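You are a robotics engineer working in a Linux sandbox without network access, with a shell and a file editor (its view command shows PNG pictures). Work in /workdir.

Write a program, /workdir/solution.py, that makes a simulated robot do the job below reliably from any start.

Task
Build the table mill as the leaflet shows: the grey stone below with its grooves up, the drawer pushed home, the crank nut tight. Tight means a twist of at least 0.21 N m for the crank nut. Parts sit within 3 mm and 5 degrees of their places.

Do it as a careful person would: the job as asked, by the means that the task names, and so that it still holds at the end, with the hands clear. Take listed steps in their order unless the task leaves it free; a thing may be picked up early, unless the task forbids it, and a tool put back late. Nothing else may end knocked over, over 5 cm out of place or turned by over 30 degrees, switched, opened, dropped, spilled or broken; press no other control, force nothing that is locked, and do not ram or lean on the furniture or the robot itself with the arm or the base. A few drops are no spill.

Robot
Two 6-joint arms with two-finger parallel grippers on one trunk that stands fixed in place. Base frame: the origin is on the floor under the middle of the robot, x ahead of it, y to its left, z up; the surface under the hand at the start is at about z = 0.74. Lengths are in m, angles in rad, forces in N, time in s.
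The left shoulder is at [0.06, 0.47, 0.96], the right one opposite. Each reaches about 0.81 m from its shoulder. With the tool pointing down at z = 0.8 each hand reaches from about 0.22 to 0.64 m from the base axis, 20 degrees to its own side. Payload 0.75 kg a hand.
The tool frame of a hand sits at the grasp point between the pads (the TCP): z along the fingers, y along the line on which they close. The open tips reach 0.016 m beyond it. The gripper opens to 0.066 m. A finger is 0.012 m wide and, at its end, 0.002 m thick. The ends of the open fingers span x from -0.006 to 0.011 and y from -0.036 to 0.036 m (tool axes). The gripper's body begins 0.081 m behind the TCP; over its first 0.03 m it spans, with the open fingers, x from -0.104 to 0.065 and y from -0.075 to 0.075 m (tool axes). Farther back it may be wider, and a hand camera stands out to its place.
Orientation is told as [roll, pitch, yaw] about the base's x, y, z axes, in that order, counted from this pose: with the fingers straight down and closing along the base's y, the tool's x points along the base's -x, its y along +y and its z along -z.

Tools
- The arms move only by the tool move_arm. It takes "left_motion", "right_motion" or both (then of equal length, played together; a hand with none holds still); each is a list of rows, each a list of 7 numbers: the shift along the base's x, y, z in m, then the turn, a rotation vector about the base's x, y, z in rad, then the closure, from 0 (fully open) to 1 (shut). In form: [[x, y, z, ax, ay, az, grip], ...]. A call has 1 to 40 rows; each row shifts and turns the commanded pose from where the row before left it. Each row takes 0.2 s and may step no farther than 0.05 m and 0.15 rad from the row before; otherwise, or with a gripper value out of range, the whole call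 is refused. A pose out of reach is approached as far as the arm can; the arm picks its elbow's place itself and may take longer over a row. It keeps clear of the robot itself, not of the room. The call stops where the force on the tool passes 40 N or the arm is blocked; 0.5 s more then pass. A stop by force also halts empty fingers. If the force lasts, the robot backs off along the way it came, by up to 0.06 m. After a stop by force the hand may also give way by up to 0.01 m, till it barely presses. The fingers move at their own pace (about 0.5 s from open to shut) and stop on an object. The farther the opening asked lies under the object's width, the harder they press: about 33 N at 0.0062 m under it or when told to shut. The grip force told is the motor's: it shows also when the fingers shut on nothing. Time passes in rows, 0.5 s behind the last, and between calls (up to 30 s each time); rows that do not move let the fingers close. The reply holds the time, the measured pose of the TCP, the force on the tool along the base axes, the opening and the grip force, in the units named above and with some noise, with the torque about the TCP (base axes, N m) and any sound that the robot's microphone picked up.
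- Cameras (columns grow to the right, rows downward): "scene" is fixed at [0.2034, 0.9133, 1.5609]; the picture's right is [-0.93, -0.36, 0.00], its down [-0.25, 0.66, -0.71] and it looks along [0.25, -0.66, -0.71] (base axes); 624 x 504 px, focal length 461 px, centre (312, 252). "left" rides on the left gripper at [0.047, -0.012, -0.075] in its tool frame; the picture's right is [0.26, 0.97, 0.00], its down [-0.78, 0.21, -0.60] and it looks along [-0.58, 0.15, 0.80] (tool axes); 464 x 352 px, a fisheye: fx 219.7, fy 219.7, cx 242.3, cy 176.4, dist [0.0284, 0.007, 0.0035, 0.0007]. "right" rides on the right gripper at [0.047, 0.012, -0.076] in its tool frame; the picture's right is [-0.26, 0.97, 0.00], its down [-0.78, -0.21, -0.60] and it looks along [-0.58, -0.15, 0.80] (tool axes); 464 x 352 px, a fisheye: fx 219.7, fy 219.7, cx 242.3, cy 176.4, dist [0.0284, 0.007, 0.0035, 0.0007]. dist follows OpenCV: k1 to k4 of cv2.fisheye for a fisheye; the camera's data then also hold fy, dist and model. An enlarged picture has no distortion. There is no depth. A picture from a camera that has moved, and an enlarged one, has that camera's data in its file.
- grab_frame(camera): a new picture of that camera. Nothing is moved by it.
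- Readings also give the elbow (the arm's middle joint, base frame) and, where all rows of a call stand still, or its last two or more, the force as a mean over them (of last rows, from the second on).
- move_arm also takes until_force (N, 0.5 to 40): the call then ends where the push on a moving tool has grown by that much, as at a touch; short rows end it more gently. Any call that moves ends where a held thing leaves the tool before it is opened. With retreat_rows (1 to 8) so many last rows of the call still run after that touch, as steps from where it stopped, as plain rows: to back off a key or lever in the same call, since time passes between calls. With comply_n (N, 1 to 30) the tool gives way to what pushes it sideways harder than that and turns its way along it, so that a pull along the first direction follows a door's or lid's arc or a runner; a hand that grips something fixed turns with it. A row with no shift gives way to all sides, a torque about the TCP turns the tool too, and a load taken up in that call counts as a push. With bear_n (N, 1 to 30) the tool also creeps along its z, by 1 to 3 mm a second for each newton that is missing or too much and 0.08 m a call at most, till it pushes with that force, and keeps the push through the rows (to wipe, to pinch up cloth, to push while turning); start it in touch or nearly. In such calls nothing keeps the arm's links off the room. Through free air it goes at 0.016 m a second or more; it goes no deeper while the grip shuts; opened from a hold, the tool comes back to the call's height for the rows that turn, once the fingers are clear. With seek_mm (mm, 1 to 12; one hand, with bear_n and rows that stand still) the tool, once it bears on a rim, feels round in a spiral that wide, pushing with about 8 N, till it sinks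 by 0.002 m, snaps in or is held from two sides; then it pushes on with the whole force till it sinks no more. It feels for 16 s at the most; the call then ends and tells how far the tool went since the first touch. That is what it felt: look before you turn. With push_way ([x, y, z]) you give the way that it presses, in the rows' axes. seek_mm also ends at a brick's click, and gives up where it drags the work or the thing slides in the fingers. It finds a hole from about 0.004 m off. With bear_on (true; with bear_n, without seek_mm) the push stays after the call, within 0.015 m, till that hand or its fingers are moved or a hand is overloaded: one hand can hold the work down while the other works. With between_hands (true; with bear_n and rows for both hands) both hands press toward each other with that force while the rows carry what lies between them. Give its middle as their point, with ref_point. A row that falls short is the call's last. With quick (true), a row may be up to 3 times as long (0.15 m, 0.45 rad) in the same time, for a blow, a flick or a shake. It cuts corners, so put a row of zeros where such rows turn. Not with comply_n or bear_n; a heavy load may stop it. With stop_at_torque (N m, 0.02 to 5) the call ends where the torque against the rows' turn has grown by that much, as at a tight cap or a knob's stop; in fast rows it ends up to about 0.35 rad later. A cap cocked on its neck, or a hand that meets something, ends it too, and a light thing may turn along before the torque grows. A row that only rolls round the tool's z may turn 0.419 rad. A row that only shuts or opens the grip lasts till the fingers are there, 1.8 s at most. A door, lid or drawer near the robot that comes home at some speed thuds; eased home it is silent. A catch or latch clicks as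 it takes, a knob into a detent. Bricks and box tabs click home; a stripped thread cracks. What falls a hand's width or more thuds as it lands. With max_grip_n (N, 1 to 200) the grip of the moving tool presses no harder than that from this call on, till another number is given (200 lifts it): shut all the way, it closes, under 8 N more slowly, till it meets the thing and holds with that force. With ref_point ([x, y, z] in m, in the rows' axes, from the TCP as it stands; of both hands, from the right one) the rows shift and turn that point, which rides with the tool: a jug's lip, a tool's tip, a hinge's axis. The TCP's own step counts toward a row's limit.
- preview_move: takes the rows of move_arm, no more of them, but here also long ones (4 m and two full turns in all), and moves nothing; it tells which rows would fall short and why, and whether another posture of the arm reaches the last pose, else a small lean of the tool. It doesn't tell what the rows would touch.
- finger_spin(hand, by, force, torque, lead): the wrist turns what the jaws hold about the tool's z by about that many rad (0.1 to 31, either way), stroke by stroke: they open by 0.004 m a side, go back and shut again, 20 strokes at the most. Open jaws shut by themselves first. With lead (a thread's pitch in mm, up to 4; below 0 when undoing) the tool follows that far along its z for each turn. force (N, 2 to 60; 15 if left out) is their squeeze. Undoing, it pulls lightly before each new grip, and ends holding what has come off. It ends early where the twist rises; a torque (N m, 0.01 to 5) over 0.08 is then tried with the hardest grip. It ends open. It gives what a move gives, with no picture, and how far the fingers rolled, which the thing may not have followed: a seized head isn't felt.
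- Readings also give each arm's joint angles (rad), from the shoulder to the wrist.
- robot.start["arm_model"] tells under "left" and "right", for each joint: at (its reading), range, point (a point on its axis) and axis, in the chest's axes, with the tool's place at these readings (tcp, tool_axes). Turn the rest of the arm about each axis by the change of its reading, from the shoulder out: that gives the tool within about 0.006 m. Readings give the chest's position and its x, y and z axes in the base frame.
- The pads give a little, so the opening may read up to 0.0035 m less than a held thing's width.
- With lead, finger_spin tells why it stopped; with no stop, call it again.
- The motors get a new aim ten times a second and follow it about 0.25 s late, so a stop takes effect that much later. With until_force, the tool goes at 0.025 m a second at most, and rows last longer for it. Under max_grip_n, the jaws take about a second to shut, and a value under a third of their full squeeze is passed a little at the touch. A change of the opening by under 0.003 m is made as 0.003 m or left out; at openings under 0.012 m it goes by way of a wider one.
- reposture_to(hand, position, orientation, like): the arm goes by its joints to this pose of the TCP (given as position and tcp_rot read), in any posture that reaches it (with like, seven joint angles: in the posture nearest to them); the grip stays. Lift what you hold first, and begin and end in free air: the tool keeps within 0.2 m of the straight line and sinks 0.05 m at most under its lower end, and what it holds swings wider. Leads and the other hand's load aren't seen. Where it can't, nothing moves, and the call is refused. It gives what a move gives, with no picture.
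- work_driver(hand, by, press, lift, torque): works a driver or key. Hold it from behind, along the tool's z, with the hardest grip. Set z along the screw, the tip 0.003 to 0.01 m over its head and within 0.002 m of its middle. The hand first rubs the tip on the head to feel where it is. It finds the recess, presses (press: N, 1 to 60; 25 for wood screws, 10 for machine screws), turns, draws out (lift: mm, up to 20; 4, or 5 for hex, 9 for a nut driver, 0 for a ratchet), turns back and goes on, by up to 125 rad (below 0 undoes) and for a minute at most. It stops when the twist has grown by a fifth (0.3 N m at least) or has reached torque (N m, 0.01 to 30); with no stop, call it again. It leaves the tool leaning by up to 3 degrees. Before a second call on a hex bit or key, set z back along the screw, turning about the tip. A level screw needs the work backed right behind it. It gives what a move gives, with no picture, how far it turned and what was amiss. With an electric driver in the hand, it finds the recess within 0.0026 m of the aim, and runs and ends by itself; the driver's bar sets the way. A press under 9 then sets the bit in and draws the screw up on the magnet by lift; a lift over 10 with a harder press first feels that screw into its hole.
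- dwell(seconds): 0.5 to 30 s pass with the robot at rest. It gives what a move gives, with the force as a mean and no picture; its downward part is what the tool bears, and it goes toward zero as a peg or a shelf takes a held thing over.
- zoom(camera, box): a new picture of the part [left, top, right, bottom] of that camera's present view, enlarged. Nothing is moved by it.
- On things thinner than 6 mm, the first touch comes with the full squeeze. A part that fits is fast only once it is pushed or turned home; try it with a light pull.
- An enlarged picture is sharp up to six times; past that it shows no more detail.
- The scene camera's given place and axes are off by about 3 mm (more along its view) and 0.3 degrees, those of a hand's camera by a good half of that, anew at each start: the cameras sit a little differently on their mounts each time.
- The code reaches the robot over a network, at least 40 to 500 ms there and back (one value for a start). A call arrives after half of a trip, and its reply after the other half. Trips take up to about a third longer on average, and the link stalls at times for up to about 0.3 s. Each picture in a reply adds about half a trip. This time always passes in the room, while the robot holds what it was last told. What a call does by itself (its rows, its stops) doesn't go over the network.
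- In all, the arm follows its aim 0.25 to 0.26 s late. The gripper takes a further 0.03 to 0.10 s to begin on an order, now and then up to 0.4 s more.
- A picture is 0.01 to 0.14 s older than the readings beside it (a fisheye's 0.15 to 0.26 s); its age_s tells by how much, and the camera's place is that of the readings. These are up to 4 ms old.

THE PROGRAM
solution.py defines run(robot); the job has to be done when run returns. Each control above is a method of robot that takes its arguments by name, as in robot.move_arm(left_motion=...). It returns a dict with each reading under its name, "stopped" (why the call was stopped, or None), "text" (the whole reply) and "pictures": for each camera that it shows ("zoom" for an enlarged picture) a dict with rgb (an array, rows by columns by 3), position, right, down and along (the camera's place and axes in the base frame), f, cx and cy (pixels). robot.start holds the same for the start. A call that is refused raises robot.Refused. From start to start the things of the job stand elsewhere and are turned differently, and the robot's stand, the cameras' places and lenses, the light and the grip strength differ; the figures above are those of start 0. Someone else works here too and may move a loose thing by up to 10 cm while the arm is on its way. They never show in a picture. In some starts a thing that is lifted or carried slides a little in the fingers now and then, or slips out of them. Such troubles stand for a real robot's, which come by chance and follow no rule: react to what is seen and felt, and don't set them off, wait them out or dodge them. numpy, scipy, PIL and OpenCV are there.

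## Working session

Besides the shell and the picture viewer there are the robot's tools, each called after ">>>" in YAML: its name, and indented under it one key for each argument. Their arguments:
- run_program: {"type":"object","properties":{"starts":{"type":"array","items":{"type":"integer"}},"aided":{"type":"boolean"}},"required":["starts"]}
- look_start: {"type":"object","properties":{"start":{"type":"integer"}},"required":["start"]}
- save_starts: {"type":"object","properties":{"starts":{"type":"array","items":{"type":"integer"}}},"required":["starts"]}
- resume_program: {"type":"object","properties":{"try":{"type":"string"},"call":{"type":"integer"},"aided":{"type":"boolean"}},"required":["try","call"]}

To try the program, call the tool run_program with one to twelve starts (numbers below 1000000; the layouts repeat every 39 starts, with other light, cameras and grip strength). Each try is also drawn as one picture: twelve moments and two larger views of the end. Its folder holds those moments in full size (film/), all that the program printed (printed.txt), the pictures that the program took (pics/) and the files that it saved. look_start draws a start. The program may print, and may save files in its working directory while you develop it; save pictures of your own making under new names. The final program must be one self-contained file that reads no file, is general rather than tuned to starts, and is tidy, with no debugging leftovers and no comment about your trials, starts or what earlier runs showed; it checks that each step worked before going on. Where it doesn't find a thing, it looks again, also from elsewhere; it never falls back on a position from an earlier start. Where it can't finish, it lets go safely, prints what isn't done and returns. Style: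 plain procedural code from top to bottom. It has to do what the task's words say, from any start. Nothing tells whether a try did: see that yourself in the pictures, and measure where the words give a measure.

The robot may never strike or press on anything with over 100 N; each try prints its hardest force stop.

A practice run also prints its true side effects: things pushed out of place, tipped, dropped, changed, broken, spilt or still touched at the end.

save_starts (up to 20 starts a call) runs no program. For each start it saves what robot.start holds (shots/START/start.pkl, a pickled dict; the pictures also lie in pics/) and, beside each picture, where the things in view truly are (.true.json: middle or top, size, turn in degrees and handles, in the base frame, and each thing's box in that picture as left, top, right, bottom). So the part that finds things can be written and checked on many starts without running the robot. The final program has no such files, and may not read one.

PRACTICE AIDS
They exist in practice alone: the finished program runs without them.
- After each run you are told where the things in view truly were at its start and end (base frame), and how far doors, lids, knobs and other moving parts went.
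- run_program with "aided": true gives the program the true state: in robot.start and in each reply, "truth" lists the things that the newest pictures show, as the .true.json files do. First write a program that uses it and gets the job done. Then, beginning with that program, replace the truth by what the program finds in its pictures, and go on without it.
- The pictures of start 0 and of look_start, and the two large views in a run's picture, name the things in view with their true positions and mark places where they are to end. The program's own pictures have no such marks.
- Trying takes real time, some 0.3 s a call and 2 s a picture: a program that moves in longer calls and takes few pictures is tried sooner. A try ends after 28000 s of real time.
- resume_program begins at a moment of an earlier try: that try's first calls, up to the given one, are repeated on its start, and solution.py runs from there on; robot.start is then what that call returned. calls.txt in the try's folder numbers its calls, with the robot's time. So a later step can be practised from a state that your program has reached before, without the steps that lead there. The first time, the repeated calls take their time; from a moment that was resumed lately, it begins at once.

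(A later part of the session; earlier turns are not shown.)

```bash
cd /workdir && ls && cat build.sh && wc -l src/*.py && cat src/10_geom.py src/20_models.py
```

```text
build.sh
dev
pics
runs
shots
solution.py
src
start0
tmp
#!/bin/bash
# ./build.sh [extra files]  -> dev build;  ./build.sh final -> final build
cd /workdir
if [ "$1" = final ]; then cat src/*.py > solution.py; else (echo "import os; os.environ['OMP_NUM_THREADS']=os.environ['OPENBLAS_NUM_THREADS']='1'"; cat src/*.py dev/hooks.py "$@") > solution.py; fi
python3 -c "import ast;ast.parse(open('/workdir/solution.py').read())"
  177 src/10_geom.py
  124 src/20_models.py
  211 src/30_vision.py
  248 src/40_arm.py
  164 src/50_look.py
  194 src/55_find.py
  438 src/60_plan.py
  222 src/70_act.py
  144 src/75_finish.py
  219 src/80_job.py
 2141 total
from contextlib import suppress

import cv2
import numpy as np
from scipy.spatial import ConvexHull, cKDTree
from scipy.spatial.transform import Rotation

MM = 0.001
DEG = np.pi / 180
UP = np.array([0.0, 0.0, 1.0])


# ---------------------------------------------------------------- poses (4 x 4 matrices)

def rot(vector):
    return cv2.Rodrigues(np.asarray(vector, float))[0]


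def rotvec(R):
    return Rotation.from_matrix(R).as_rotvec()


def rot_x(a):
    return rot([a, 0, 0])


def rot_y(a):
    return rot([0, a, 0])


def rot_z(a):
    return rot([0, 0, a])


def pose(p=(0, 0, 0), R=np.eye(3)):
    T = np.eye(4)
    T[:3, :3] = R
    T[:3, 3] = p
    return T


def inv(T):
    return pose(-T[:3, :3].T @ T[:3, 3], T[:3, :3].T)


def apply(T, points):
    return np.asarray(points) @ T[:3, :3].T + T[:3, 3]


def shifted(T, shift):
    T = T.copy()
    T[..., :3, 3] += shift
    return T


def twist(d, centre):
    """The motion that shifts by d[:3] and turns by d[3:] about centre."""
    R = rot(d[3:])
    return pose(centre + d[:3] - R @ centre, R)


def difference(A, B):
    """Shift and turn that take pose B to pose A."""
    return np.r_[A[:3, 3] - B[:3, 3], rotvec(A[:3, :3] @ B[:3, :3].T)]


def norm(v):
    return np.linalg.norm(v, axis=-1)


def unit(v):
    return v / np.maximum(norm(v), 1e-12)[..., None]


def wrap(a, period=2 * np.pi):
    return (a + period / 2) % period - period / 2


def heading(v):
    return np.arctan2(v[1], v[0])


def lean(T):
    return np.arccos(np.clip(T[2, 2], -1, 1))


def turn_between(a, b):
    """The shortest turn that takes direction a to direction b."""
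    axis = np.cross(a, b)
    return rot(unit(axis) * np.arctan2(norm(axis), a @ b))


# ---------------------------------------------------------------- solids (given in mm)

def skin(rings, paint, closed=False):
    """A solid from rings of points, each anticlockwise seen from above, listed from the bottom up."""
    rings = np.array(rings, float)
    m, n = rings.shape[:2]
    paints = [paint] * m if isinstance(paint, str) else paint
    i = np.arange(n)
    faces, colours = [], []
    for k in range(m if closed else m - 1):
        a, b = k * n + i, k * n + (i + 1) % n
        c, d = (k + 1) % m * n + (i + 1) % n, (k + 1) % m * n + i
        faces += [np.c_[a, b, c], np.c_[a, c, d]]
        colours += [paints[k]] * 2 * n
    points = rings.reshape(-1, 3)
    if not closed:
        points = np.r_[points, [rings[0].mean(0), rings[-1].mean(0)]]
        top = (m - 1) * n
        faces += [np.c_[(i + 1) % n, i, i * 0 + m * n], np.c_[top + i, top + (i + 1) % n, i * 0 + m * n + 1]]
        colours += [paints[0]] * n + [paints[-1]] * n
    return points, np.concatenate(faces), colours


def lathe(profile, paint, n=24, at=(0, 0), hollow=False):
    """A turned solid from (radius, z) pairs; with few sides the radius is that of the flats."""
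    a = (np.arange(n) + 0.5) * 2 * np.pi / n
    k = 1 / np.cos(np.pi / n) ** (1 if n <= 8 else 0.67)
    return skin([np.c_[at[0] + k * r * np.cos(a), at[1] + k * r * np.sin(a), a * 0 + z] for r, z in profile],
                paint, hollow)


def prism(outline, z0, z1, paint):
    return skin([[(x, y, z) for x, y in outline] for z in (z0, z1)], paint)


def rectangle(x0, x1, y0, y1, z, inset=0):
    return [(x0 + inset, y0 + inset, z), (x1 - inset, y0 + inset, z), (x1 - inset, y1 - inset, z),
            (x0 + inset, y1 - inset, z)]


def box(x0, x1, y0, y1, z0, z1, paint, bevel=0):
    rings = [rectangle(x0, x1, y0, y1, z0), rectangle(x0, x1, y0, y1, z1 - bevel)]
    return skin(rings + ([rectangle(x0, x1, y0, y1, z1, bevel)] if bevel else []), paint)


def hole(x, y, z, r):
    """A hole is drawn as a dark spot."""
    return lathe([(r, z - 0.5), (r, z + 0.02)], 'dark', 16, (x, y))


def placed(solid, R=np.eye(3), shift=(0, 0, 0)):
    faces = solid[1] if np.linalg.det(R) > 0 else solid[1][:, ::-1]
    return solid[0] @ R.T + shift, faces, solid[2]


def mesh(*solids, grain=4):
    """Joins solids and lists their edges with the faces on both sides. grain: how finely it is felt over."""
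    first = np.cumsum([0] + [len(s[0]) for s in solids])
    V = np.concatenate([s[0] for s in solids]) * MM
    F = np.concatenate([s[1] + k for s, k in zip(solids, first)])
    paint = np.concatenate([s[2] for s in solids])
    area = np.cross(V[F[:, 1]] - V[F[:, 0]], V[F[:, 2]] - V[F[:, 0]]) / 2
    N = unit(area)
    ends = np.sort(F[:, [0, 1, 1, 2, 2, 0]].reshape(-1, 2), axis=1)
    order = np.lexsort(ends.T)
    sides = (order // 3).reshape(-1, 2)
    bend = (N[sides[:, 0]] * N[sides[:, 1]]).sum(1)
    drawn = (bend < np.cos(24 * DEG)) | (paint[sides[:, 0]] != paint[sides[:, 1]])
    keep = drawn | (bend < 0.9999)
    centre = (V.min(0) + V.max(0)) / 2
    return dict(V=V, F=F, N=N, area=norm(area), paint=paint, E=ends[order[::2]][keep], sides=sides[keep],
                drawn=drawn[keep], centre=centre, half=V.max(0) - centre, radius=norm(V - centre).max(),
                mass_centre=np.average(V[F].mean(1), 0, norm(area)), grain=grain * MM)


def dots(m, spacing):
    """Points spread evenly over a mesh."""
    if spacing not in m:
        rng = np.random.default_rng(0)
        faces = rng.choice(len(m['F']), int(4 * m['area'].sum() / spacing ** 2), p=m['area'] / m['area'].sum())
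        inner = (m['V'][m['F'][faces]] * rng.dirichlet([1, 1, 1], len(faces))[..., None]).sum(1)
        rims = [np.linspace(a, b, int(norm(b - a) / spacing) + 2) for a, b in m['V'][m['E'][m['drawn']]]]
        points = np.concatenate(rims + [inner])
        m[spacing] = points[np.unique(np.round(points / spacing) @ [1, 1e3, 1e6], return_index=True)[1]]
    return m[spacing]


# ---------------------------------------------------------------- the kit

TABLE_TOP = 0.740
MAT_TOP = 0.752
QUARTERS = [rot_z(k * np.pi / 2) for k in range(4)]
HALF_TURN = QUARTERS[2]
LEG_HOLES = [(68, -68), (68, 68), (-68, 68), (-68, -68)]
STUD = (0, -140)


def nut_solid():
    a = np.arange(36) * np.pi / 18
    lobes = 13.9 + 1.15 * np.cos(6 * a)
    rings = [(8.8, 0), (8.8, 6.7), (lobes, 6.7), (lobes, 17.8), (4.6, 17.8), (4.6, 0)]
    return skin([np.c_[r * np.cos(a), r * np.sin(a), a * 0 + z] for r, z in rings], 'brass', True)


def frame_solids():
    half = [box(-80, 80, 57, 79, 0, 12, 'maple'), box(26, 38, -57, 57, 0, 12, 'maple'),
            box(-26, 26, 26, 38, 0, 12, 'maple'), hole(68, 68, 12, 6), hole(-68, 68, 12, 6)]
    return half + [placed(s, HALF_TURN) for s in half]


MESH = dict(
    base=mesh(box(-85, 85, -85, 85, 44, 60, 'oak'), box(-85, 85, -174.5, 85, 0, 8, 'oak'),
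              box(-83, 83, 27.7, 83, 8, 44, 'oak'), box(-83, 83, -83, -27.7, 8, 44, 'oak'),
              box(-31.7, 31.7, -171.3, -85, 8, 60, 'oak'), box(-155, -85, -40, 40, 0, 8, 'oak'),
              box(-154, -85, 27.5, 37, 8, 15.3, 'walnut', 3), box(-154, -85, -37, -27.5, 8, 15.3, 'walnut', 3),
              *[hole(x, y, 60, 5.5) for x, y in LEG_HOLES],
              *[placed(box(64, 76, -18, 18, 60, 68, 'walnut', 3), R) for R in QUARTERS],
              lathe([(13.5, 60), (13.5, 65), (11.4, 68), (7, 68), (5.3, 66), (5.3, 60)], 'brass', hollow=True),
              lathe([(14, 60), (14, 66)], 'brass', at=STUD), lathe([(4, 66), (4, 97), (2.8, 98)], 'steel', 16, STUD)),
    mat=mesh(box(-245, 105, -515, 425, -12, 0, 'mat')),
    rack=mesh(box(-17, 17, -92, 92, 0, 14, 'walnut')),
    block=mesh(box(-17, 17, -17, 17, 0, 24.6, 'oak')),
    drawer=mesh(skin([rectangle(-25.2, 38.8, -26, 26, z, inset) for z, inset in ((0, 0), (32, 0), (32, 4), (3, 4))],
                     'maple'),
                placed(lathe([(3.5, 25), (6, 37), (5, 39.2)], 'brass', 16), rot_y(-np.pi / 2), (0, 0, 16.5))),
    bed=mesh(lathe([(50, 0), (50, 9), (50, 17.4), (50, 24), (14.2, 24), (14.2, 0)],
                   ['grey', 'iron'] + ['grey'] * 4, 40, hollow=True)),
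    spindle=mesh(lathe([(3.5, 0), (5, 2), (5, 62), (3.5, 64)], 'steel', 16)),
    rynd=mesh(lathe([(24, 0), (24, 2), (16, 2), (16, 11), (13.5, 14), (5.5, 14), (5.5, 0)], 'iron', hollow=True)),
    runner=mesh(lathe([(50, 0), (50, 11.2), (50, 21.6), (50, 30), (16.5, 30), (16.5, 0)],
                      ['cream', 'iron'] + ['cream'] * 4, 40, hollow=True)),
    case=mesh(lathe([(63, 0), (63, 74), (26, 74), (26, 64), (56, 64), (56, 0)], 'maple', 8, hollow=True),
              *[lathe([(63.8, z), (63.8, z + 5.5), (62, z + 5.5), (62, z)], 'brass', 8, hollow=True)
                for z in (14.5, 52.5)]),
    damsel=mesh(lathe([(9.4, 0), (9.4, 12), (6.8, 16), (6.8, 28.4), (8.9, 30), (8.9, 53), (7, 55)], 'brass', 16)),
    leg=mesh(lathe([(3, 0), (5, 3), (5, 15), (8.9, 15), (8.9, 24), (8.3, 26), (8.3, 104), (8.9, 106),
                    (8.9, 115), (5, 115), (5, 127), (3, 130)], 'walnut', 16)),
    frame=mesh(*frame_solids()),
    hopper=mesh(lathe([(22, 0), (22, 14), (32, 14), (32, 18), (29, 18), (48, 56), (48, 72), (44, 72), (44, 56),
                       (20, 14), (20, 0)], 'walnut', 4, hollow=True)),
    lid=mesh(box(-49, 49, -49, 49, 7.5, 11.6, 'maple'), box(-40, 40, -40, 40, 0, 7.5, 'maple'),
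             lathe([(8.9, 11.6), (8.9, 28), (6, 31)], 'walnut', 16)),
    crank=mesh(lathe([(13, 0), (13, 14), (4.6, 14), (4.6, 0)], 'iron', hollow=True),
               box(10, 59, -6.6, 6.6, 0.5, 8, 'iron'),
               prism([(-10, 7.5), (-37.6, 18.4), (-43.6, 0), (-37.6, -18.4), (-10, -7.5)], 0.5, 13.7, 'iron'),
               lathe([(7.8, 8), (7.8, 43), (5.3, 46)], 'red', 16, (53, 0))),
    nut=mesh(nut_solid()))

# The leaflet's order. For each part: its seat on the base (mm), and the heights over the seat (mm) at which it is
# free of everything and at which its fit begins. The drawer's seat is on its runners, the nut's on top of its thread.
STEPS = dict(drawer=((-127, 0, 8), 8, 8), bed=((0, 0, 60), 8, 8), spindle=((0, 0, 44), 40, 24),
             rynd=((0, 0, 84), 24, 24), runner=((0, 0, 86), 22, 12), case=((0, 0, 60), 64, 8),
             damsel=((0, 0, 98), 36, 10),
             **{f'leg{k + 1}': ((x, y, 45), 15, 15) for k, (x, y) in enumerate(LEG_HOLES)},
             frame=((0, 0, 160), 15, 15), hopper=((0, 0, 158), 17, 14), crank=((*STUD, 66), 32, 32),
             lid=((0, 0, 223), 8, 8), nut=((*STUD, 87.5), 10.5, 10.5))
DRAWER_HOME = (-58, 0, 8)
NUT_HOME = (*STUD, 80)

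# What a part is slipped onto where that has some play: the things, and the height of their tips (mm).
BEARERS = dict(rynd=(['spindle'], 64), runner=(['rynd'], 14), damsel=(['spindle'], 64),
               frame=(['leg1', 'leg2', 'leg3', 'leg4'], 130))

# In how many turns about its upright axis a part looks the same; ROUND stands for any.
ROUND = 24
FOLD = dict(drawer=1, bed=ROUND, spindle=ROUND, rynd=ROUND, runner=ROUND, case=8, damsel=ROUND, leg=ROUND, frame=2,
            hopper=4, lid=4, crank=1, nut=6)

# Where the fingers may pinch a part: the middle, the heading of the closing line in degrees (None: upright), the
# width, how far the tips reach past the middle, and a cost for the less firm holds.
PINCHES = dict(
    drawer=[((x, 0, 25), 90, 52, 6, 0.1) for x in (-14, 7, 28)]
    + [((x, y, 26), 90, 4, 6, 0.3) for x in (-5, 18) for y in (-24, 24)]
    + [((x, 0, 28), 0, 4, 5, 0.5) for x in (-23.2, 36.8)],
    bed=[((0, 32, 22), 90, 39, 11, 0)],
    spindle=[((0, 0, z), 90, 10, depth, cost) for z, depth, cost in ((54, 7, 0), (44, 7, 0.2), (50, 2, 1))],
    rynd=[((0, 0, 10), 90, 32, 4.5, 0)],
    runner=[((0, 33, 28), 90, 36, 9, 0)],
    case=[((0, 44.5, 71), 90, 38, 8.5, 0)],
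    damsel=[((0, 0, z), 90, 18, depth, cost) for z, depth, cost in ((47, 7, 0), (38, 7, 0.3), (7, 7, 0.5), (46, 4, 0.6))],
    leg=[((0, 0, z), 90, 17, 9, 0) for z in (35, 50, 65, 80, 95)] + [((0, 0, z), 90, 17, 4, 0.8) for z in (55, 75)],
    frame=[((x, 68, 7), 90, 22, 5, abs(x) / 100) for x in (-52, 0, 52)]
    + [((32, y, 7), 0, 12, 5, abs(y) / 150) for y in (-44, 0, 44)] + [((0, 32, 7), 90, 12, 5, 0)],
    hopper=[((x, 46, 65), 90, 4, 6, abs(x) / 50) for x in (-20, 0, 20)] + [((0, 0, 6), 90, 44, 6, 0.3)],
    lid=[((0, 0, 22), a, 18, 6, 0) for a in range(0, 90, 15)],
    crank=[((0, 0, 9), a, 26, 6, 0) for a in (60, 75, 90, 105, 120)] + [((-33, 0, 8), 90, 33, 5, 1.5)]
    + [((24, 0, 5), 90, 13, 3, 1.0)] + [((53, 0, 30), a, 16, 8, 1 + 2 * np.sin(a * DEG)) for a in range(0, 180, 15)],
    nut=[((0, 0, 13), 90, 26, 5, 0)])


# ---------------------------------------------------------------- the robot's shape

def finger_meshes(side):
    """A finger's end, whose edges are known exactly, and the rest of it."""
    flip = np.diag([1, side, 1])
    joint = rectangle(-17.6, 16.8, 4.4, 21.8, -28)
    end = mesh(placed(skin([joint, rectangle(-1.6, 8.5, -0.1, 1, 16)], 'hand'), flip), grain=2)
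    lengthwise = (end['V'][end['E']][:, :, 2] > -20 * MM).any(1)
    end.update({key: end[key][lengthwise] for key in ('E', 'sides', 'drawn')})
    rest = [rectangle(-22, 22, 6, 27, -85), rectangle(-28, 29, 6, 27, -56), rectangle(-24, 29, 5, 27, -43), joint]
    return end, mesh(placed(skin(rest, 'hand'), flip), grain=6)


FINGER = {side: finger_meshes(side) for side in (1, -1)}
PALM = mesh(box(-24, 22, -76, 76, -112, -81, 'hand'), box(-28, 28, -25, 25, -215, -112, 'hand'),
            box(-105, -24, -23, 23, -122, -81, 'hand'), grain=10)
CAMERA_MOUNT = mesh(box(22, 65, -24, 24, -88, -70, 'hand'), grain=7)
LINK = mesh(lathe([(34, -25), (34, 300)], 'hand', 8), grain=20)
PEDESTAL = mesh(lathe([(105, -220), (105, -60), (60, -60), (60, 40)], 'hand', 8), grain=20)
```

```bash
cd /workdir && cat src/30_vision.py src/40_arm.py
```

```text
# ---------------------------------------------------------------- pictures and rays

def picture(data):
    """A picture with its camera's pose and its colour gradients."""
    R = np.array([data['right'], data['down'], data['along']], float).T
    image = cv2.GaussianBlur(data['rgb'].astype(np.float32), (0, 0), 0.8)
    light = cv2.GaussianBlur(image.mean(2), (0, 0), 3)
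    valid = np.ones(light.shape, np.uint8)
    dist = data['dist'] if data.get('model') == 'fisheye' else None
    if dist is not None:
        v, u = np.indices(light.shape)
        valid = (np.hypot(u - data['cx'], v - data['cy']) < 1.08 * data['f']).astype(np.uint8)
    valid = cv2.erode(valid, np.ones((7, 7)), borderType=cv2.BORDER_CONSTANT, borderValue=0)
    return dict(T=pose(data['position'], Rotation.from_matrix(R).as_matrix()), f=data['f'], dist=dist, maps={},
                c=np.array([data['cx'], data['cy']]) - 0.5, valid=valid, gain=1 / (light + 30), robot=[],
                gx=cv2.Sobel(image, -1, 1, 0) / 8, gy=cv2.Sobel(image, -1, 0, 1) / 8)


def project(pic, points):
    X = (points - pic['T'][:3, 3]) @ pic['T'][:3, :3]
    if pic['dist'] is None:
        return X[..., :2] / np.maximum(X[..., 2:], 1e-4) * pic['f'] + pic['c']
    r = np.maximum(np.hypot(X[..., 0], X[..., 1]), 1e-9)
    a = np.arctan2(r, X[..., 2])
    a = a * np.polyval(np.r_[pic['dist'][::-1], 1], a * a)
    return X[..., :2] * (a / r * pic['f'])[..., None] + pic['c']


def nearest_pixels(pic, u):
    h, w = pic['valid'].shape
    return np.clip(u[..., 1] + 0.5, 0, h - 1).astype(int), np.clip(u[..., 0] + 0.5, 0, w - 1).astype(int)


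def in_view(pic, points):
    return pic['valid'][nearest_pixels(pic, project(pic, points))] > 0


def hidden(eye, points, bodies, slack=0.5 * MM):
    """Which points lie behind one of the bodies, (mesh, pose) pairs, as seen from eye."""
    out = np.zeros(len(points), bool)
    rays = points - eye
    length = norm(rays)
    rays = rays / length[:, None]
    for m, T in bodies:
        to = apply(T, m['centre']) - eye
        along = np.clip(rays @ to, 0, length)
        near = np.nonzero(~out & (norm(rays * along[:, None] - to) < m['radius']))[0]
        if len(near):
            corners = (apply(T, m['V']) - eye)[m['F']]
            a, b, c = corners.transpose(1, 0, 2)
            walls = np.array([np.cross(b, c), np.cross(c, a), np.cross(a, b)])
            volume = (walls[0] * a).sum(1)
            front = volume < -1e-14
            walls = (walls[:, front] / volume[front, None]).astype(np.float32)
            ends = (rays[near] * (length[near, None] - slack)).astype(np.float32)
            u, v, w = ends @ walls[0].T, ends @ walls[1].T, ends @ walls[2].T
            out[near] = ((u >= 0) & (v >= 0) & (w >= 0) & (u + v + w > 1)).any(1)
    return out


def outline(pic, bodies, others, gap=3.0, most=700):
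    """Points on the edges of the bodies that the picture shows, with the edges' directions."""
    eye = pic['T'][:3, 3]
    starts, ends = [], []
    for m, T in bodies:
        front = ((apply(inv(T), eye) - m['V'][m['F'][:, 0]]) * m['N']).sum(1)[m['sides']] > 0
        E = m['E'][(m['drawn'] & front.any(1)) | (front[:, 0] != front[:, 1])]
        starts.append(apply(T, m['V'][E[:, 0]]))
        ends.append(apply(T, m['V'][E[:, 1]]))
    a, b = np.concatenate(starts), np.concatenate(ends)
    total = np.r_[0, np.cumsum(norm(unit(a - eye) - unit(b - eye)) * pic['f'] + 1e-9)]
    at = np.arange(0.5, total[-1], max(gap, total[-1] / (5 * most)))
    k = np.searchsorted(total, at) - 1
    points = a[k] + (b - a)[k] * ((at - total[k]) / (total[k + 1] - total[k]))[:, None]
    seen = np.nonzero(in_view(pic, points))[0]
    seen = seen[~hidden(eye, points[seen], pic['robot'] + others + bodies)]
    if len(seen) > most:
        seen = seen[np.linspace(0, len(seen) - 1, most).astype(int)]
    return points[seen], unit(b - a)[k[seen]]


def linearise(pic, points, along, centre):
    """Pixels, edge normals, and the pixels' change under a small motion about centre."""
    u = project(pic, points)
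    J = np.stack([(project(pic, points + e * 1e-5) - u) / 1e-5 for e in np.eye(3)], -1)
    t = unit((J @ along[:, :, None])[..., 0])
    return u, np.c_[-t[:, 1], t[:, 0]], np.concatenate([J, np.cross((points - centre)[:, None], J)], -1)


def edge_peaks(pic, u, n, reach):
    """Offsets and strengths of the picture's edges along the normals."""
    s = np.arange(-reach - 1, reach + 2)
    at = (u[:, None] + s[:, None] * n[:, None]).astype(np.float32)
    gx, gy = [cv2.remap(pic[k], at, None, cv2.INTER_CUBIC, borderMode=cv2.BORDER_REPLICATE) for k in ('gx', 'gy')]
    nx, ny = n[:, 0, None, None], n[:, 1, None, None]
    across, along = norm(gx * nx + gy * ny), norm(gy * nx - gx * ny)
    left, mid, right = across[:, :-2], across[:, 1:-1], across[:, 2:]
    peak = (mid > left) & (mid >= right)
    offset = s[1:-1] + np.where(peak, 0.5 * (left - right) / np.minimum(left - 2 * mid + right, -1e-6), 0)
    g = np.maximum(mid - 1.5 * along[:, 1:-1], 0) * (pic['gain'] * pic['valid'])[nearest_pixels(pic, at[:, 1:-1])]
    return offset, peak * g * g / (g * g + 0.045 ** 2)


def edge_maps(pic, spread):
    """For eight edge directions, how near each pixel is to such an edge (in hundredths)."""
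    if spread not in pic['maps']:
        maps = []
        size = 2 * int(2 * spread) + 1
        for a in np.arange(8) * np.pi / 8:
            c, s = np.cos(a), np.sin(a)
            across, along = norm(pic['gx'] * c + pic['gy'] * s), norm(pic['gy'] * c - pic['gx'] * s)
            g = np.maximum(across - 1.2 * along, 0) * pic['gain'] * pic['valid']
            g = (g * g / (g * g + 0.05 ** 2)).astype(np.float32)
            wide = cv2.dilate(g, cv2.getStructuringElement(cv2.MORPH_ELLIPSE, (size // 2 | 1, size // 2 | 1)))
            wide = cv2.GaussianBlur(wide, (0, 0), spread / 2)
            near = (wide - 0.6 * cv2.GaussianBlur(wide, (0, 0), 3 * spread + 3)) * pic['valid']
            maps.append(np.round(100 * near).astype(np.int8))
        pic['maps'][spread] = np.array(maps)
    return pic['maps'][spread]


def edge_votes(pic, u, n, spread):
    """The mean of the edge maps over pixels u (..., points, 2) for edges with normals n."""
    k = np.round(np.arctan2(n[:, 1], n[:, 0]) / (np.pi / 8)).astype(int) % 8
    return edge_maps(pic, spread)[(k, *nearest_pixels(pic, u))].mean(-1) / 100


# ---------------------------------------------------------------- fitting models to pictures

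def spread_of(shift, turn):
    """A prior as a matrix whose columns are standard deviations of the motion."""
    return np.diag(np.r_[np.broadcast_to(shift, 3), np.broadcast_to(turn, 3)].astype(float))


def rough_guesses(pic, bodies, others, centre, prior, count):
    """The likeliest motions of the bodies within the prior, by random search on the edge maps."""
    points, along = outline(pic, bodies, others, most=260)
    if len(points) < 12:
        return []
    u, n, J = linearise(pic, points, along, centre)
    J = (J @ prior).astype(np.float32)
    size, axes = np.linalg.eigh(np.einsum('nij,nik->jk', J, J) / len(u))
    size = np.sqrt(np.maximum(size, 1e-9))
    if size.max() < 1.5:
        return []
    rng = np.random.default_rng(0)
    z = rng.normal(size=(2500, prior.shape[1])) * 1.2
    for spread in (5, 3, 3, 2, 2):
        at = u + (z.astype(np.float32) @ J.reshape(-1, J.shape[2]).T).reshape(len(z), -1, 2)
        z = z[np.argsort(0.002 * (z * z).sum(1) - edge_votes(pic, at, n, spread))]
        best = []
        far = np.ones(len(z), bool)
        while far.any() and len(best) < 16:
            best.append(z[far.argmax()])
            far &= norm((z - best[-1]) @ axes * size) > spread
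        best = np.array(best)
        noise = rng.normal(size=(70, *best.shape)) * np.minimum(0.4 * spread / size, 0.7) @ axes.T
        z = np.r_[best, (best + noise).reshape(-1, best.shape[1])]
    return list(best[:count])


def refine(pics, bodies, others, centre, prior, z, widths, most=700):
    """Draws the bodies' edges onto the pictures' edges. z is the motion in units of the prior."""
    fit = dict(motion=np.eye(4), score=0.0, count=0, support=0.0, info=np.zeros((6, 6)), z=z)
    for width in widths:
        motion = twist(prior @ z, centre)
        moved = [(m, motion @ T) for m, T in bodies]
        rows, offsets, strengths = [], [], []
        for pic in pics:
            points, along = outline(pic, moved, others, most=most)
            if len(points):
                u, n, J = linearise(pic, points, along, apply(motion, centre))
                offset, strength = edge_peaks(pic, u, n, int(2.5 * width + 2))
                rows.append((n[:, None] @ J)[:, 0])
                offsets.append(offset)
                strengths.append(strength)
        if sum(map(len, rows)) < 8:
            return fit
        J, offset, strength = np.concatenate(rows), np.concatenate(offsets), np.concatenate(strengths)
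        A = J @ prior
        step = np.zeros(len(z))
        for sigma in np.geomspace(width, max(0.6 * width, 0.6), 6):
            w = strength * np.exp(-0.5 * ((offset - (A @ step)[:, None]) / sigma) ** 2)
            total = w.sum(1)
            target = (w * offset).sum(1) / (total + 1e-9)
            weight = total / (total + 0.25) / (4 * sigma * sigma)
            H = A.T @ (A * weight[:, None]) + np.eye(len(z))
            step = np.linalg.solve(H, A.T @ (weight * target) - z)
        z = z + step
        match = (strength * np.exp(-0.5 * (offset - (A @ step)[:, None]) ** 2)).max(1)
        fit = dict(motion=twist(prior @ z, centre), score=match.mean(), count=len(J), support=match.sum(),
                   info=J.T @ (J * weight[:, None]), z=z)
    return fit


def merit(fit):
    return fit['score'] * fit['count'] / (fit['count'] + 15) - 0.002 * fit['z'] @ fit['z']


def align(pics, bodies, others, centre, prior, enough=1.0):
    """The common motion of the bodies that makes them agree best with the pictures.
    The search goes farther afield unless the nearest fit scores enough."""
    fits = [refine(pics, bodies, others, centre, prior, np.zeros(prior.shape[1]), widths, 300)
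            for widths in ((4, 2, 1.2), (1.5, 1.2))]
    if max(fit['score'] for fit in fits) < enough:
        for pic in pics:
            fits += [refine(pics, bodies, others, centre, prior, z, (2.5, 1.2), 300)
                     for z in rough_guesses(pic, bodies, others, centre, prior, 4 - len(pics) // 2)]
    return refine(pics, bodies, others, centre, prior, max(fits, key=merit)['z'], (1.5, 1.0))


# ---------------------------------------------------------------- the arms

UPPER_ARM, FOREARM, HAND_LENGTH, ELBOW_BEND = 0.3058, 0.3000, 0.1997, 0.1960
FULL_OPENING = 0.066
TOOL_DOWN = np.diag([-1.0, 1.0, -1.0])
OTHER = dict(left='right', right='left')
JOINT_ENDS = np.array([[-3.0, -1.78, 0.25, -3.0, 0.03, -3.0], [3.0, 1.21, 3.05, 3.0, 2.18, 3.0]])
FRICTION = np.array([3.8, 11.0, 5.0, 2.5, 1.8, 3.0]) * 1e-3    # how far a joint trails its aim, rad
STIFFNESS = np.array([45, 130, 170, 35, 80, 12])               # N m / rad
SPRING = 450                                                   # of the tool, up and down, N / m
PACE = 0.005                                                   # a row's step near things, m

# What separates the true tool from its reading: six joint offsets, a shift of the arm, a shift of the tool, and a
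# remainder (shift, turn) that holds only near the present posture.
ERROR_SPREAD = np.r_[0.010, 0.015, 0.015, [0.04] * 3, [0.008] * 3, [0.002] * 3, [0.0009] * 3, [0.003] * 3]

ARM = {}       # hand -> what is known of that arm
PLACE = {}     # name of a thing -> its pose
RIG = {}       # the robot, the scene camera, and how far the job has got


class Setback(Exception):
    """A step did not go as meant, and has to be planned anew."""


def chain(hand, q):
    """The tool's pose, and the joints' places and axes, at joint angles q."""
    shoulder = ARM[hand]['shoulder']
    waist = rot_z(q[0])
    elbow = shoulder + waist @ rot_y(q[1] + ELBOW_BEND)[:, 2] * UPPER_ARM
    forearm = waist @ rot_y(q[1] + q[2])
    wrist = elbow + forearm[:, 2] * FOREARM
    rolled = forearm @ rot_z(q[3])
    R = rolled @ rot_y(q[4]) @ rot_z(q[5])
    return (pose(wrist + R[:, 2] * HAND_LENGTH, R), np.array([shoulder, shoulder, elbow, wrist, wrist, wrist]),
            np.array([UP, waist[:, 1], waist[:, 1], forearm[:, 2], rolled[:, 1], R[:, 2]]))


def solve(hand, p, R):
    """Joint angles for (arrays of) tool positions and orientations; out of reach, the arm is stretched."""
    w = p - R[..., 2] * HAND_LENGTH - ARM[hand]['shoulder']
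    waist = np.arctan2(w[..., 1], w[..., 0])
    elbow = np.arccos(np.clip(((w * w).sum(-1) - UPPER_ARM ** 2 - FOREARM ** 2) / (2 * UPPER_ARM * FOREARM), -1, 1))
    upper = (np.arctan2(np.hypot(w[..., 0], w[..., 1]), w[..., 2])
             - np.arctan2(FOREARM * np.sin(elbow), UPPER_ARM + FOREARM * np.cos(elbow)))
    c, s = np.cos(waist)[..., None], np.sin(waist)[..., None]
    out, y = c * R[..., 0, :] + s * R[..., 1, :], c * R[..., 1, :] - s * R[..., 0, :]
    c, s = np.cos(upper + elbow)[..., None], np.sin(upper + elbow)[..., None]
    x, z = c * out - s * R[..., 2, :], s * out + c * R[..., 2, :]
    return np.stack([waist, upper - ELBOW_BEND, elbow + ELBOW_BEND, np.arctan2(y[..., 2], x[..., 2]),
                     np.arccos(np.clip(z[..., 2], -1, 1)), np.arctan2(z[..., 1], -z[..., 0])], -1)


def jacobian(hand, q, point):
    _, places, axes = chain(hand, q)
    return np.c_[np.cross(axes, point - places), axes].T


def tool_pose(hand, q=None):
    """Where the tool truly is when the joints read q."""
    error = ARM[hand]['error']
    T = chain(hand, (ARM[hand]['q'] if q is None else q) + error[:6])[0]
    return pose(T[:3, 3] + error[6:9] + T[:3, :3] @ error[9:12] + error[12:15], rot(error[15:]) @ T[:3, :3])


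def joints_for(hand, T):
    """What the joints read when the tool is truly at T (one pose or an array of them)."""
    error = ARM[hand]['error']
    R = rot(-error[15:]) @ T[..., :3, :3]
    return solve(hand, T[..., :3, 3] - error[6:9] - R @ error[9:12] - error[12:15], R) - error[:6]


def hand_bodies(T, width, camera=True):
    fingers = [(m, T @ pose([0, side * width / 2, 0])) for side in (1, -1) for m in FINGER[side]]
    return fingers + [(PALM, T)] + [(CAMERA_MOUNT, T)] * camera


def link_bodies(hand, q):
    shoulder, _, elbow, wrist = chain(hand, q + ARM[hand]['error'][:6])[1][:4] + ARM[hand]['error'][6:9]
    return [(LINK, pose(a, turn_between(UP, unit(b - a)))) for a, b in ((shoulder, elbow), (elbow, wrist))]


def arm_bodies(hand, q=None):
    q = ARM[hand]['q'] if q is None else q
    return hand_bodies(tool_pose(hand, q), ARM[hand]['width']) + link_bodies(hand, q)


def carry_along(hand):
    if ARM[hand]['held']:
        PLACE[ARM[hand]['held']] = tool_pose(hand) @ ARM[hand]['in_hand']


def take_reading(hand, T):
    """Notes the tool's read pose. The error's remainder fades with the way that the arm has gone."""
    arm = ARM[hand]
    q = solve(hand, T[:3, 3], T[:3, :3])
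    way = norm(q - arm['q'])
    keep = np.r_[np.ones(12), np.full(6, np.exp(-way / 0.7 - min(10 * way, 0.06)))]
    arm['error'] = arm['error'] * keep
    arm['doubt'] = arm['doubt'] * np.outer(keep, keep) + np.diag((1 - keep ** 2) * ERROR_SPREAD ** 2)
    arm['q'] = q
    carry_along(hand)


def read_pose(reply, hand):
    turn = Rotation.from_euler('xyz', reply[hand + '_tcp_rot']).as_matrix()
    return pose(reply[hand + '_position'], turn @ TOOL_DOWN)


def note(reply):
    for hand, arm in ARM.items():
        take_reading(hand, read_pose(reply, hand))
        arm['width'] = reply[hand + '_width']
        force = reply.get(hand + '_mean force', reply[hand + '_wrist_force'])
        arm['wrench'] = np.r_[force, reply[hand + '_ft_torque']]


def connect(robot):
    RIG.update(robot=robot, scene=picture(robot.start['pictures']['scene']), mounted=[], lost={}, whim=0.0)
    for hand in OTHER:
        T = read_pose(robot.start, hand)
        lens = picture(robot.start['pictures'][hand])
        ARM[hand] = dict(shoulder=np.add(robot.start['chest position'], robot.start['arm_model'][hand]['point'][1]),
                         error=np.zeros(18), doubt=np.diag(ERROR_SPREAD ** 2), slack=np.zeros(6), grip=0.0, held=None,
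                         lens=lens, told_mount=inv(T) @ lens['T'], mount=inv(T) @ lens['T'])
        ARM[hand]['q'] = ARM[hand]['aim'] = solve(hand, T[:3, 3], T[:3, :3])
    note(robot.start)


# ---------------------------------------------------------------- moving

def stretch(hand, a, b):
    """About how far any point of the hand goes between two postures."""
    way = difference(chain(hand, a)[0], chain(hand, b)[0])
    return max(norm(way[:3]) + 0.12 * norm(way[3:]), 0.12 * np.abs(a - b).max())


def send(hand, aims, rest=0, **options):
    """Leads the motors' aim through these joint angles. Returns why the arm stopped early, if it did."""
    arm = ARM[hand]
    before = chain(hand, arm['aim'])[0]
    rows = []
    for aim in aims:
        aim = np.clip(aim, *JOINT_ENDS)
        T = chain(hand, aim)[0]
        step = difference(T, before)
        count = int(max(norm(step[:3]) / 0.049, norm(step[3:]) / 0.148)) + 1
        rows += [[*(step / count).tolist(), arm['grip']]] * count
        before, arm['aim'] = T, aim
    rows += [[0, 0, 0, 0, 0, 0, arm['grip']]] * rest
    for first in range(0, len(rows), 40):
        reply = RIG['robot'].move_arm(**{hand + '_motion': rows[first:first + 40]}, **options)
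        note(reply)
        if reply['stopped'] or 'out of reach' in reply['text']:
            arm.update(aim=arm['q'], slack=np.zeros(6))
            return reply['stopped'] or 'out of reach'
    return None


def halt_if(hand, stopped):
    if stopped:
        raise Setback(f'the {hand} arm stopped: {stopped}')


def follow(hand, path, rest=0, **options):
    """Takes the joints through the path, allowing for their friction."""
    arm = ARM[hand]
    at, aim, aims = arm['q'], arm['aim'], []
    for q in path:
        step = q - at
        slack = np.clip(arm['slack'] + step * FRICTION / 0.0005, -FRICTION, FRICTION)
        aim = aim + step + slack - arm['slack']
        aims.append(aim)
        at, arm['slack'] = q, slack
    halt_if(hand, send(hand, aims, rest, **options))


def set_opening(hand, width, **options):
    ARM[hand]['grip'] = float(np.clip(1 - width / FULL_OPENING, 0, 1))
    send(hand, [], 1, **options)


def relax(hand, joints=1):
    """Shifts the motors' aim until the tool, where it stands, presses no more. joints: which of them yield."""
    arm = ARM[hand]
    for _ in range(2):
        J = jacobian(hand, arm['q'], chain(hand, arm['q'])[0][:3, 3])
        send(hand, [arm['aim'] + joints * 0.75 * (J.T @ arm['wrench']) / STIFFNESS], 2)
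    arm['slack'] = arm['slack'] * (1 - joints)


def miss(hand, T, point=(0, 0, 0)):
    """Shift of a point of the tool, and turn, that are left to reach T."""
    return difference(T @ pose(point), tool_pose(hand) @ pose(point))


def nudge(hand, T, point=(0, 0, 0), askew=0.022):
    """One short move that takes a point of the tool to where it is at T. The arm makes small turns inexactly, so
    unless the tool is more askew than that, the aim is only shifted, by what does best against the friction."""
    arm, left = ARM[hand], miss(hand, T, point)
    q, aim, slack = arm['q'], arm['aim'], arm['slack']
    if norm(left[3:]) > askew:
        follow(hand, np.linspace(q, joints_for(hand, T), int(norm(left[:3]) / PACE) + 2)[1:], 1)
        return
    aimed = chain(hand, aim)[0]
    effect = jacobian(hand, q, apply(chain(hand, q)[0], point))
    cause = np.linalg.inv(jacobian(hand, aim, aimed[:3, 3]))[:, :3]
    rng = np.random.default_rng(0)
    bands = FRICTION * rng.uniform(0.8, 1.3, (24, 6))
    slacks = bands * np.clip(1.1 * slack / FRICTION + 0.2 * rng.normal(size=(24, 6)), -1, 1)
    shift = left[:3]
    for spread in (6, 3, 1.5, 0.7, 0.3):
        shifts = shift + spread * MM * np.r_[np.zeros((1, 3)), rng.normal(size=(200, 3))]
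        leads = slacks + (shifts @ cause.T)[:, None]
        misses = ((leads - np.clip(leads, -bands, bands)) @ effect.T - left) * [1, 1, 0.5, 0.02, 0.02, 0.02]
        shift = shifts[(misses ** 2).sum((1, 2)).argmin()]
    shares = np.linspace(0, 1, int(norm(left[:3]) / PACE) + 2)[1:, None]
    halt_if(hand, send(hand, [solve(hand, p, aimed[:3, :3]) for p in aimed[:3, 3] + shares * shift], 1))
    moved, asked = arm['q'] - q, arm['aim'] - aim
    arm['slack'] = np.where((moved * asked > 0) & (np.abs(moved) > 0.005), np.sign(moved) * FRICTION,
                            np.clip(slack + asked - moved, -FRICTION, FRICTION))


def settle(hand, T, within=1.0 * MM, point=(0, 0, 0), tries=6, askew=0.022):
    """Brings the tool to T, so that this point of it is right to within that much sideways."""
    for _ in range(tries):
        left = miss(hand, T, point)
        if norm(left[3:]) < askew and norm(left[:3] * [1, 1, 0.4]) < within:
            return
        nudge(hand, T, point, askew)


def slide(hand, T, stride=0.012, push=4.0, point=(0, 0, 0), askew=0.035):
    """Moves a point of the tool straight to where it is at T, stride by stride, unless something holds it back with
    about that force. Returns how much of the way is left."""
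    way = miss(hand, T, point)[:3]
    length, direction = norm(way), unit(way)
    done, behind = 0.0, 0.0
    for _ in range(int(length / stride) + 14):
        goal = min(done + stride, length)
        nudge(hand, shifted(T, (goal - length) * direction), point, askew)
        before, done = done, length - miss(hand, T, point)[:3] @ direction
        behind = behind + goal - done if done - before < 0.6 * (goal - before) else 0.0
        if done > length - 1.2 * MM or behind * SPRING > push:
            break
    return length - done
```

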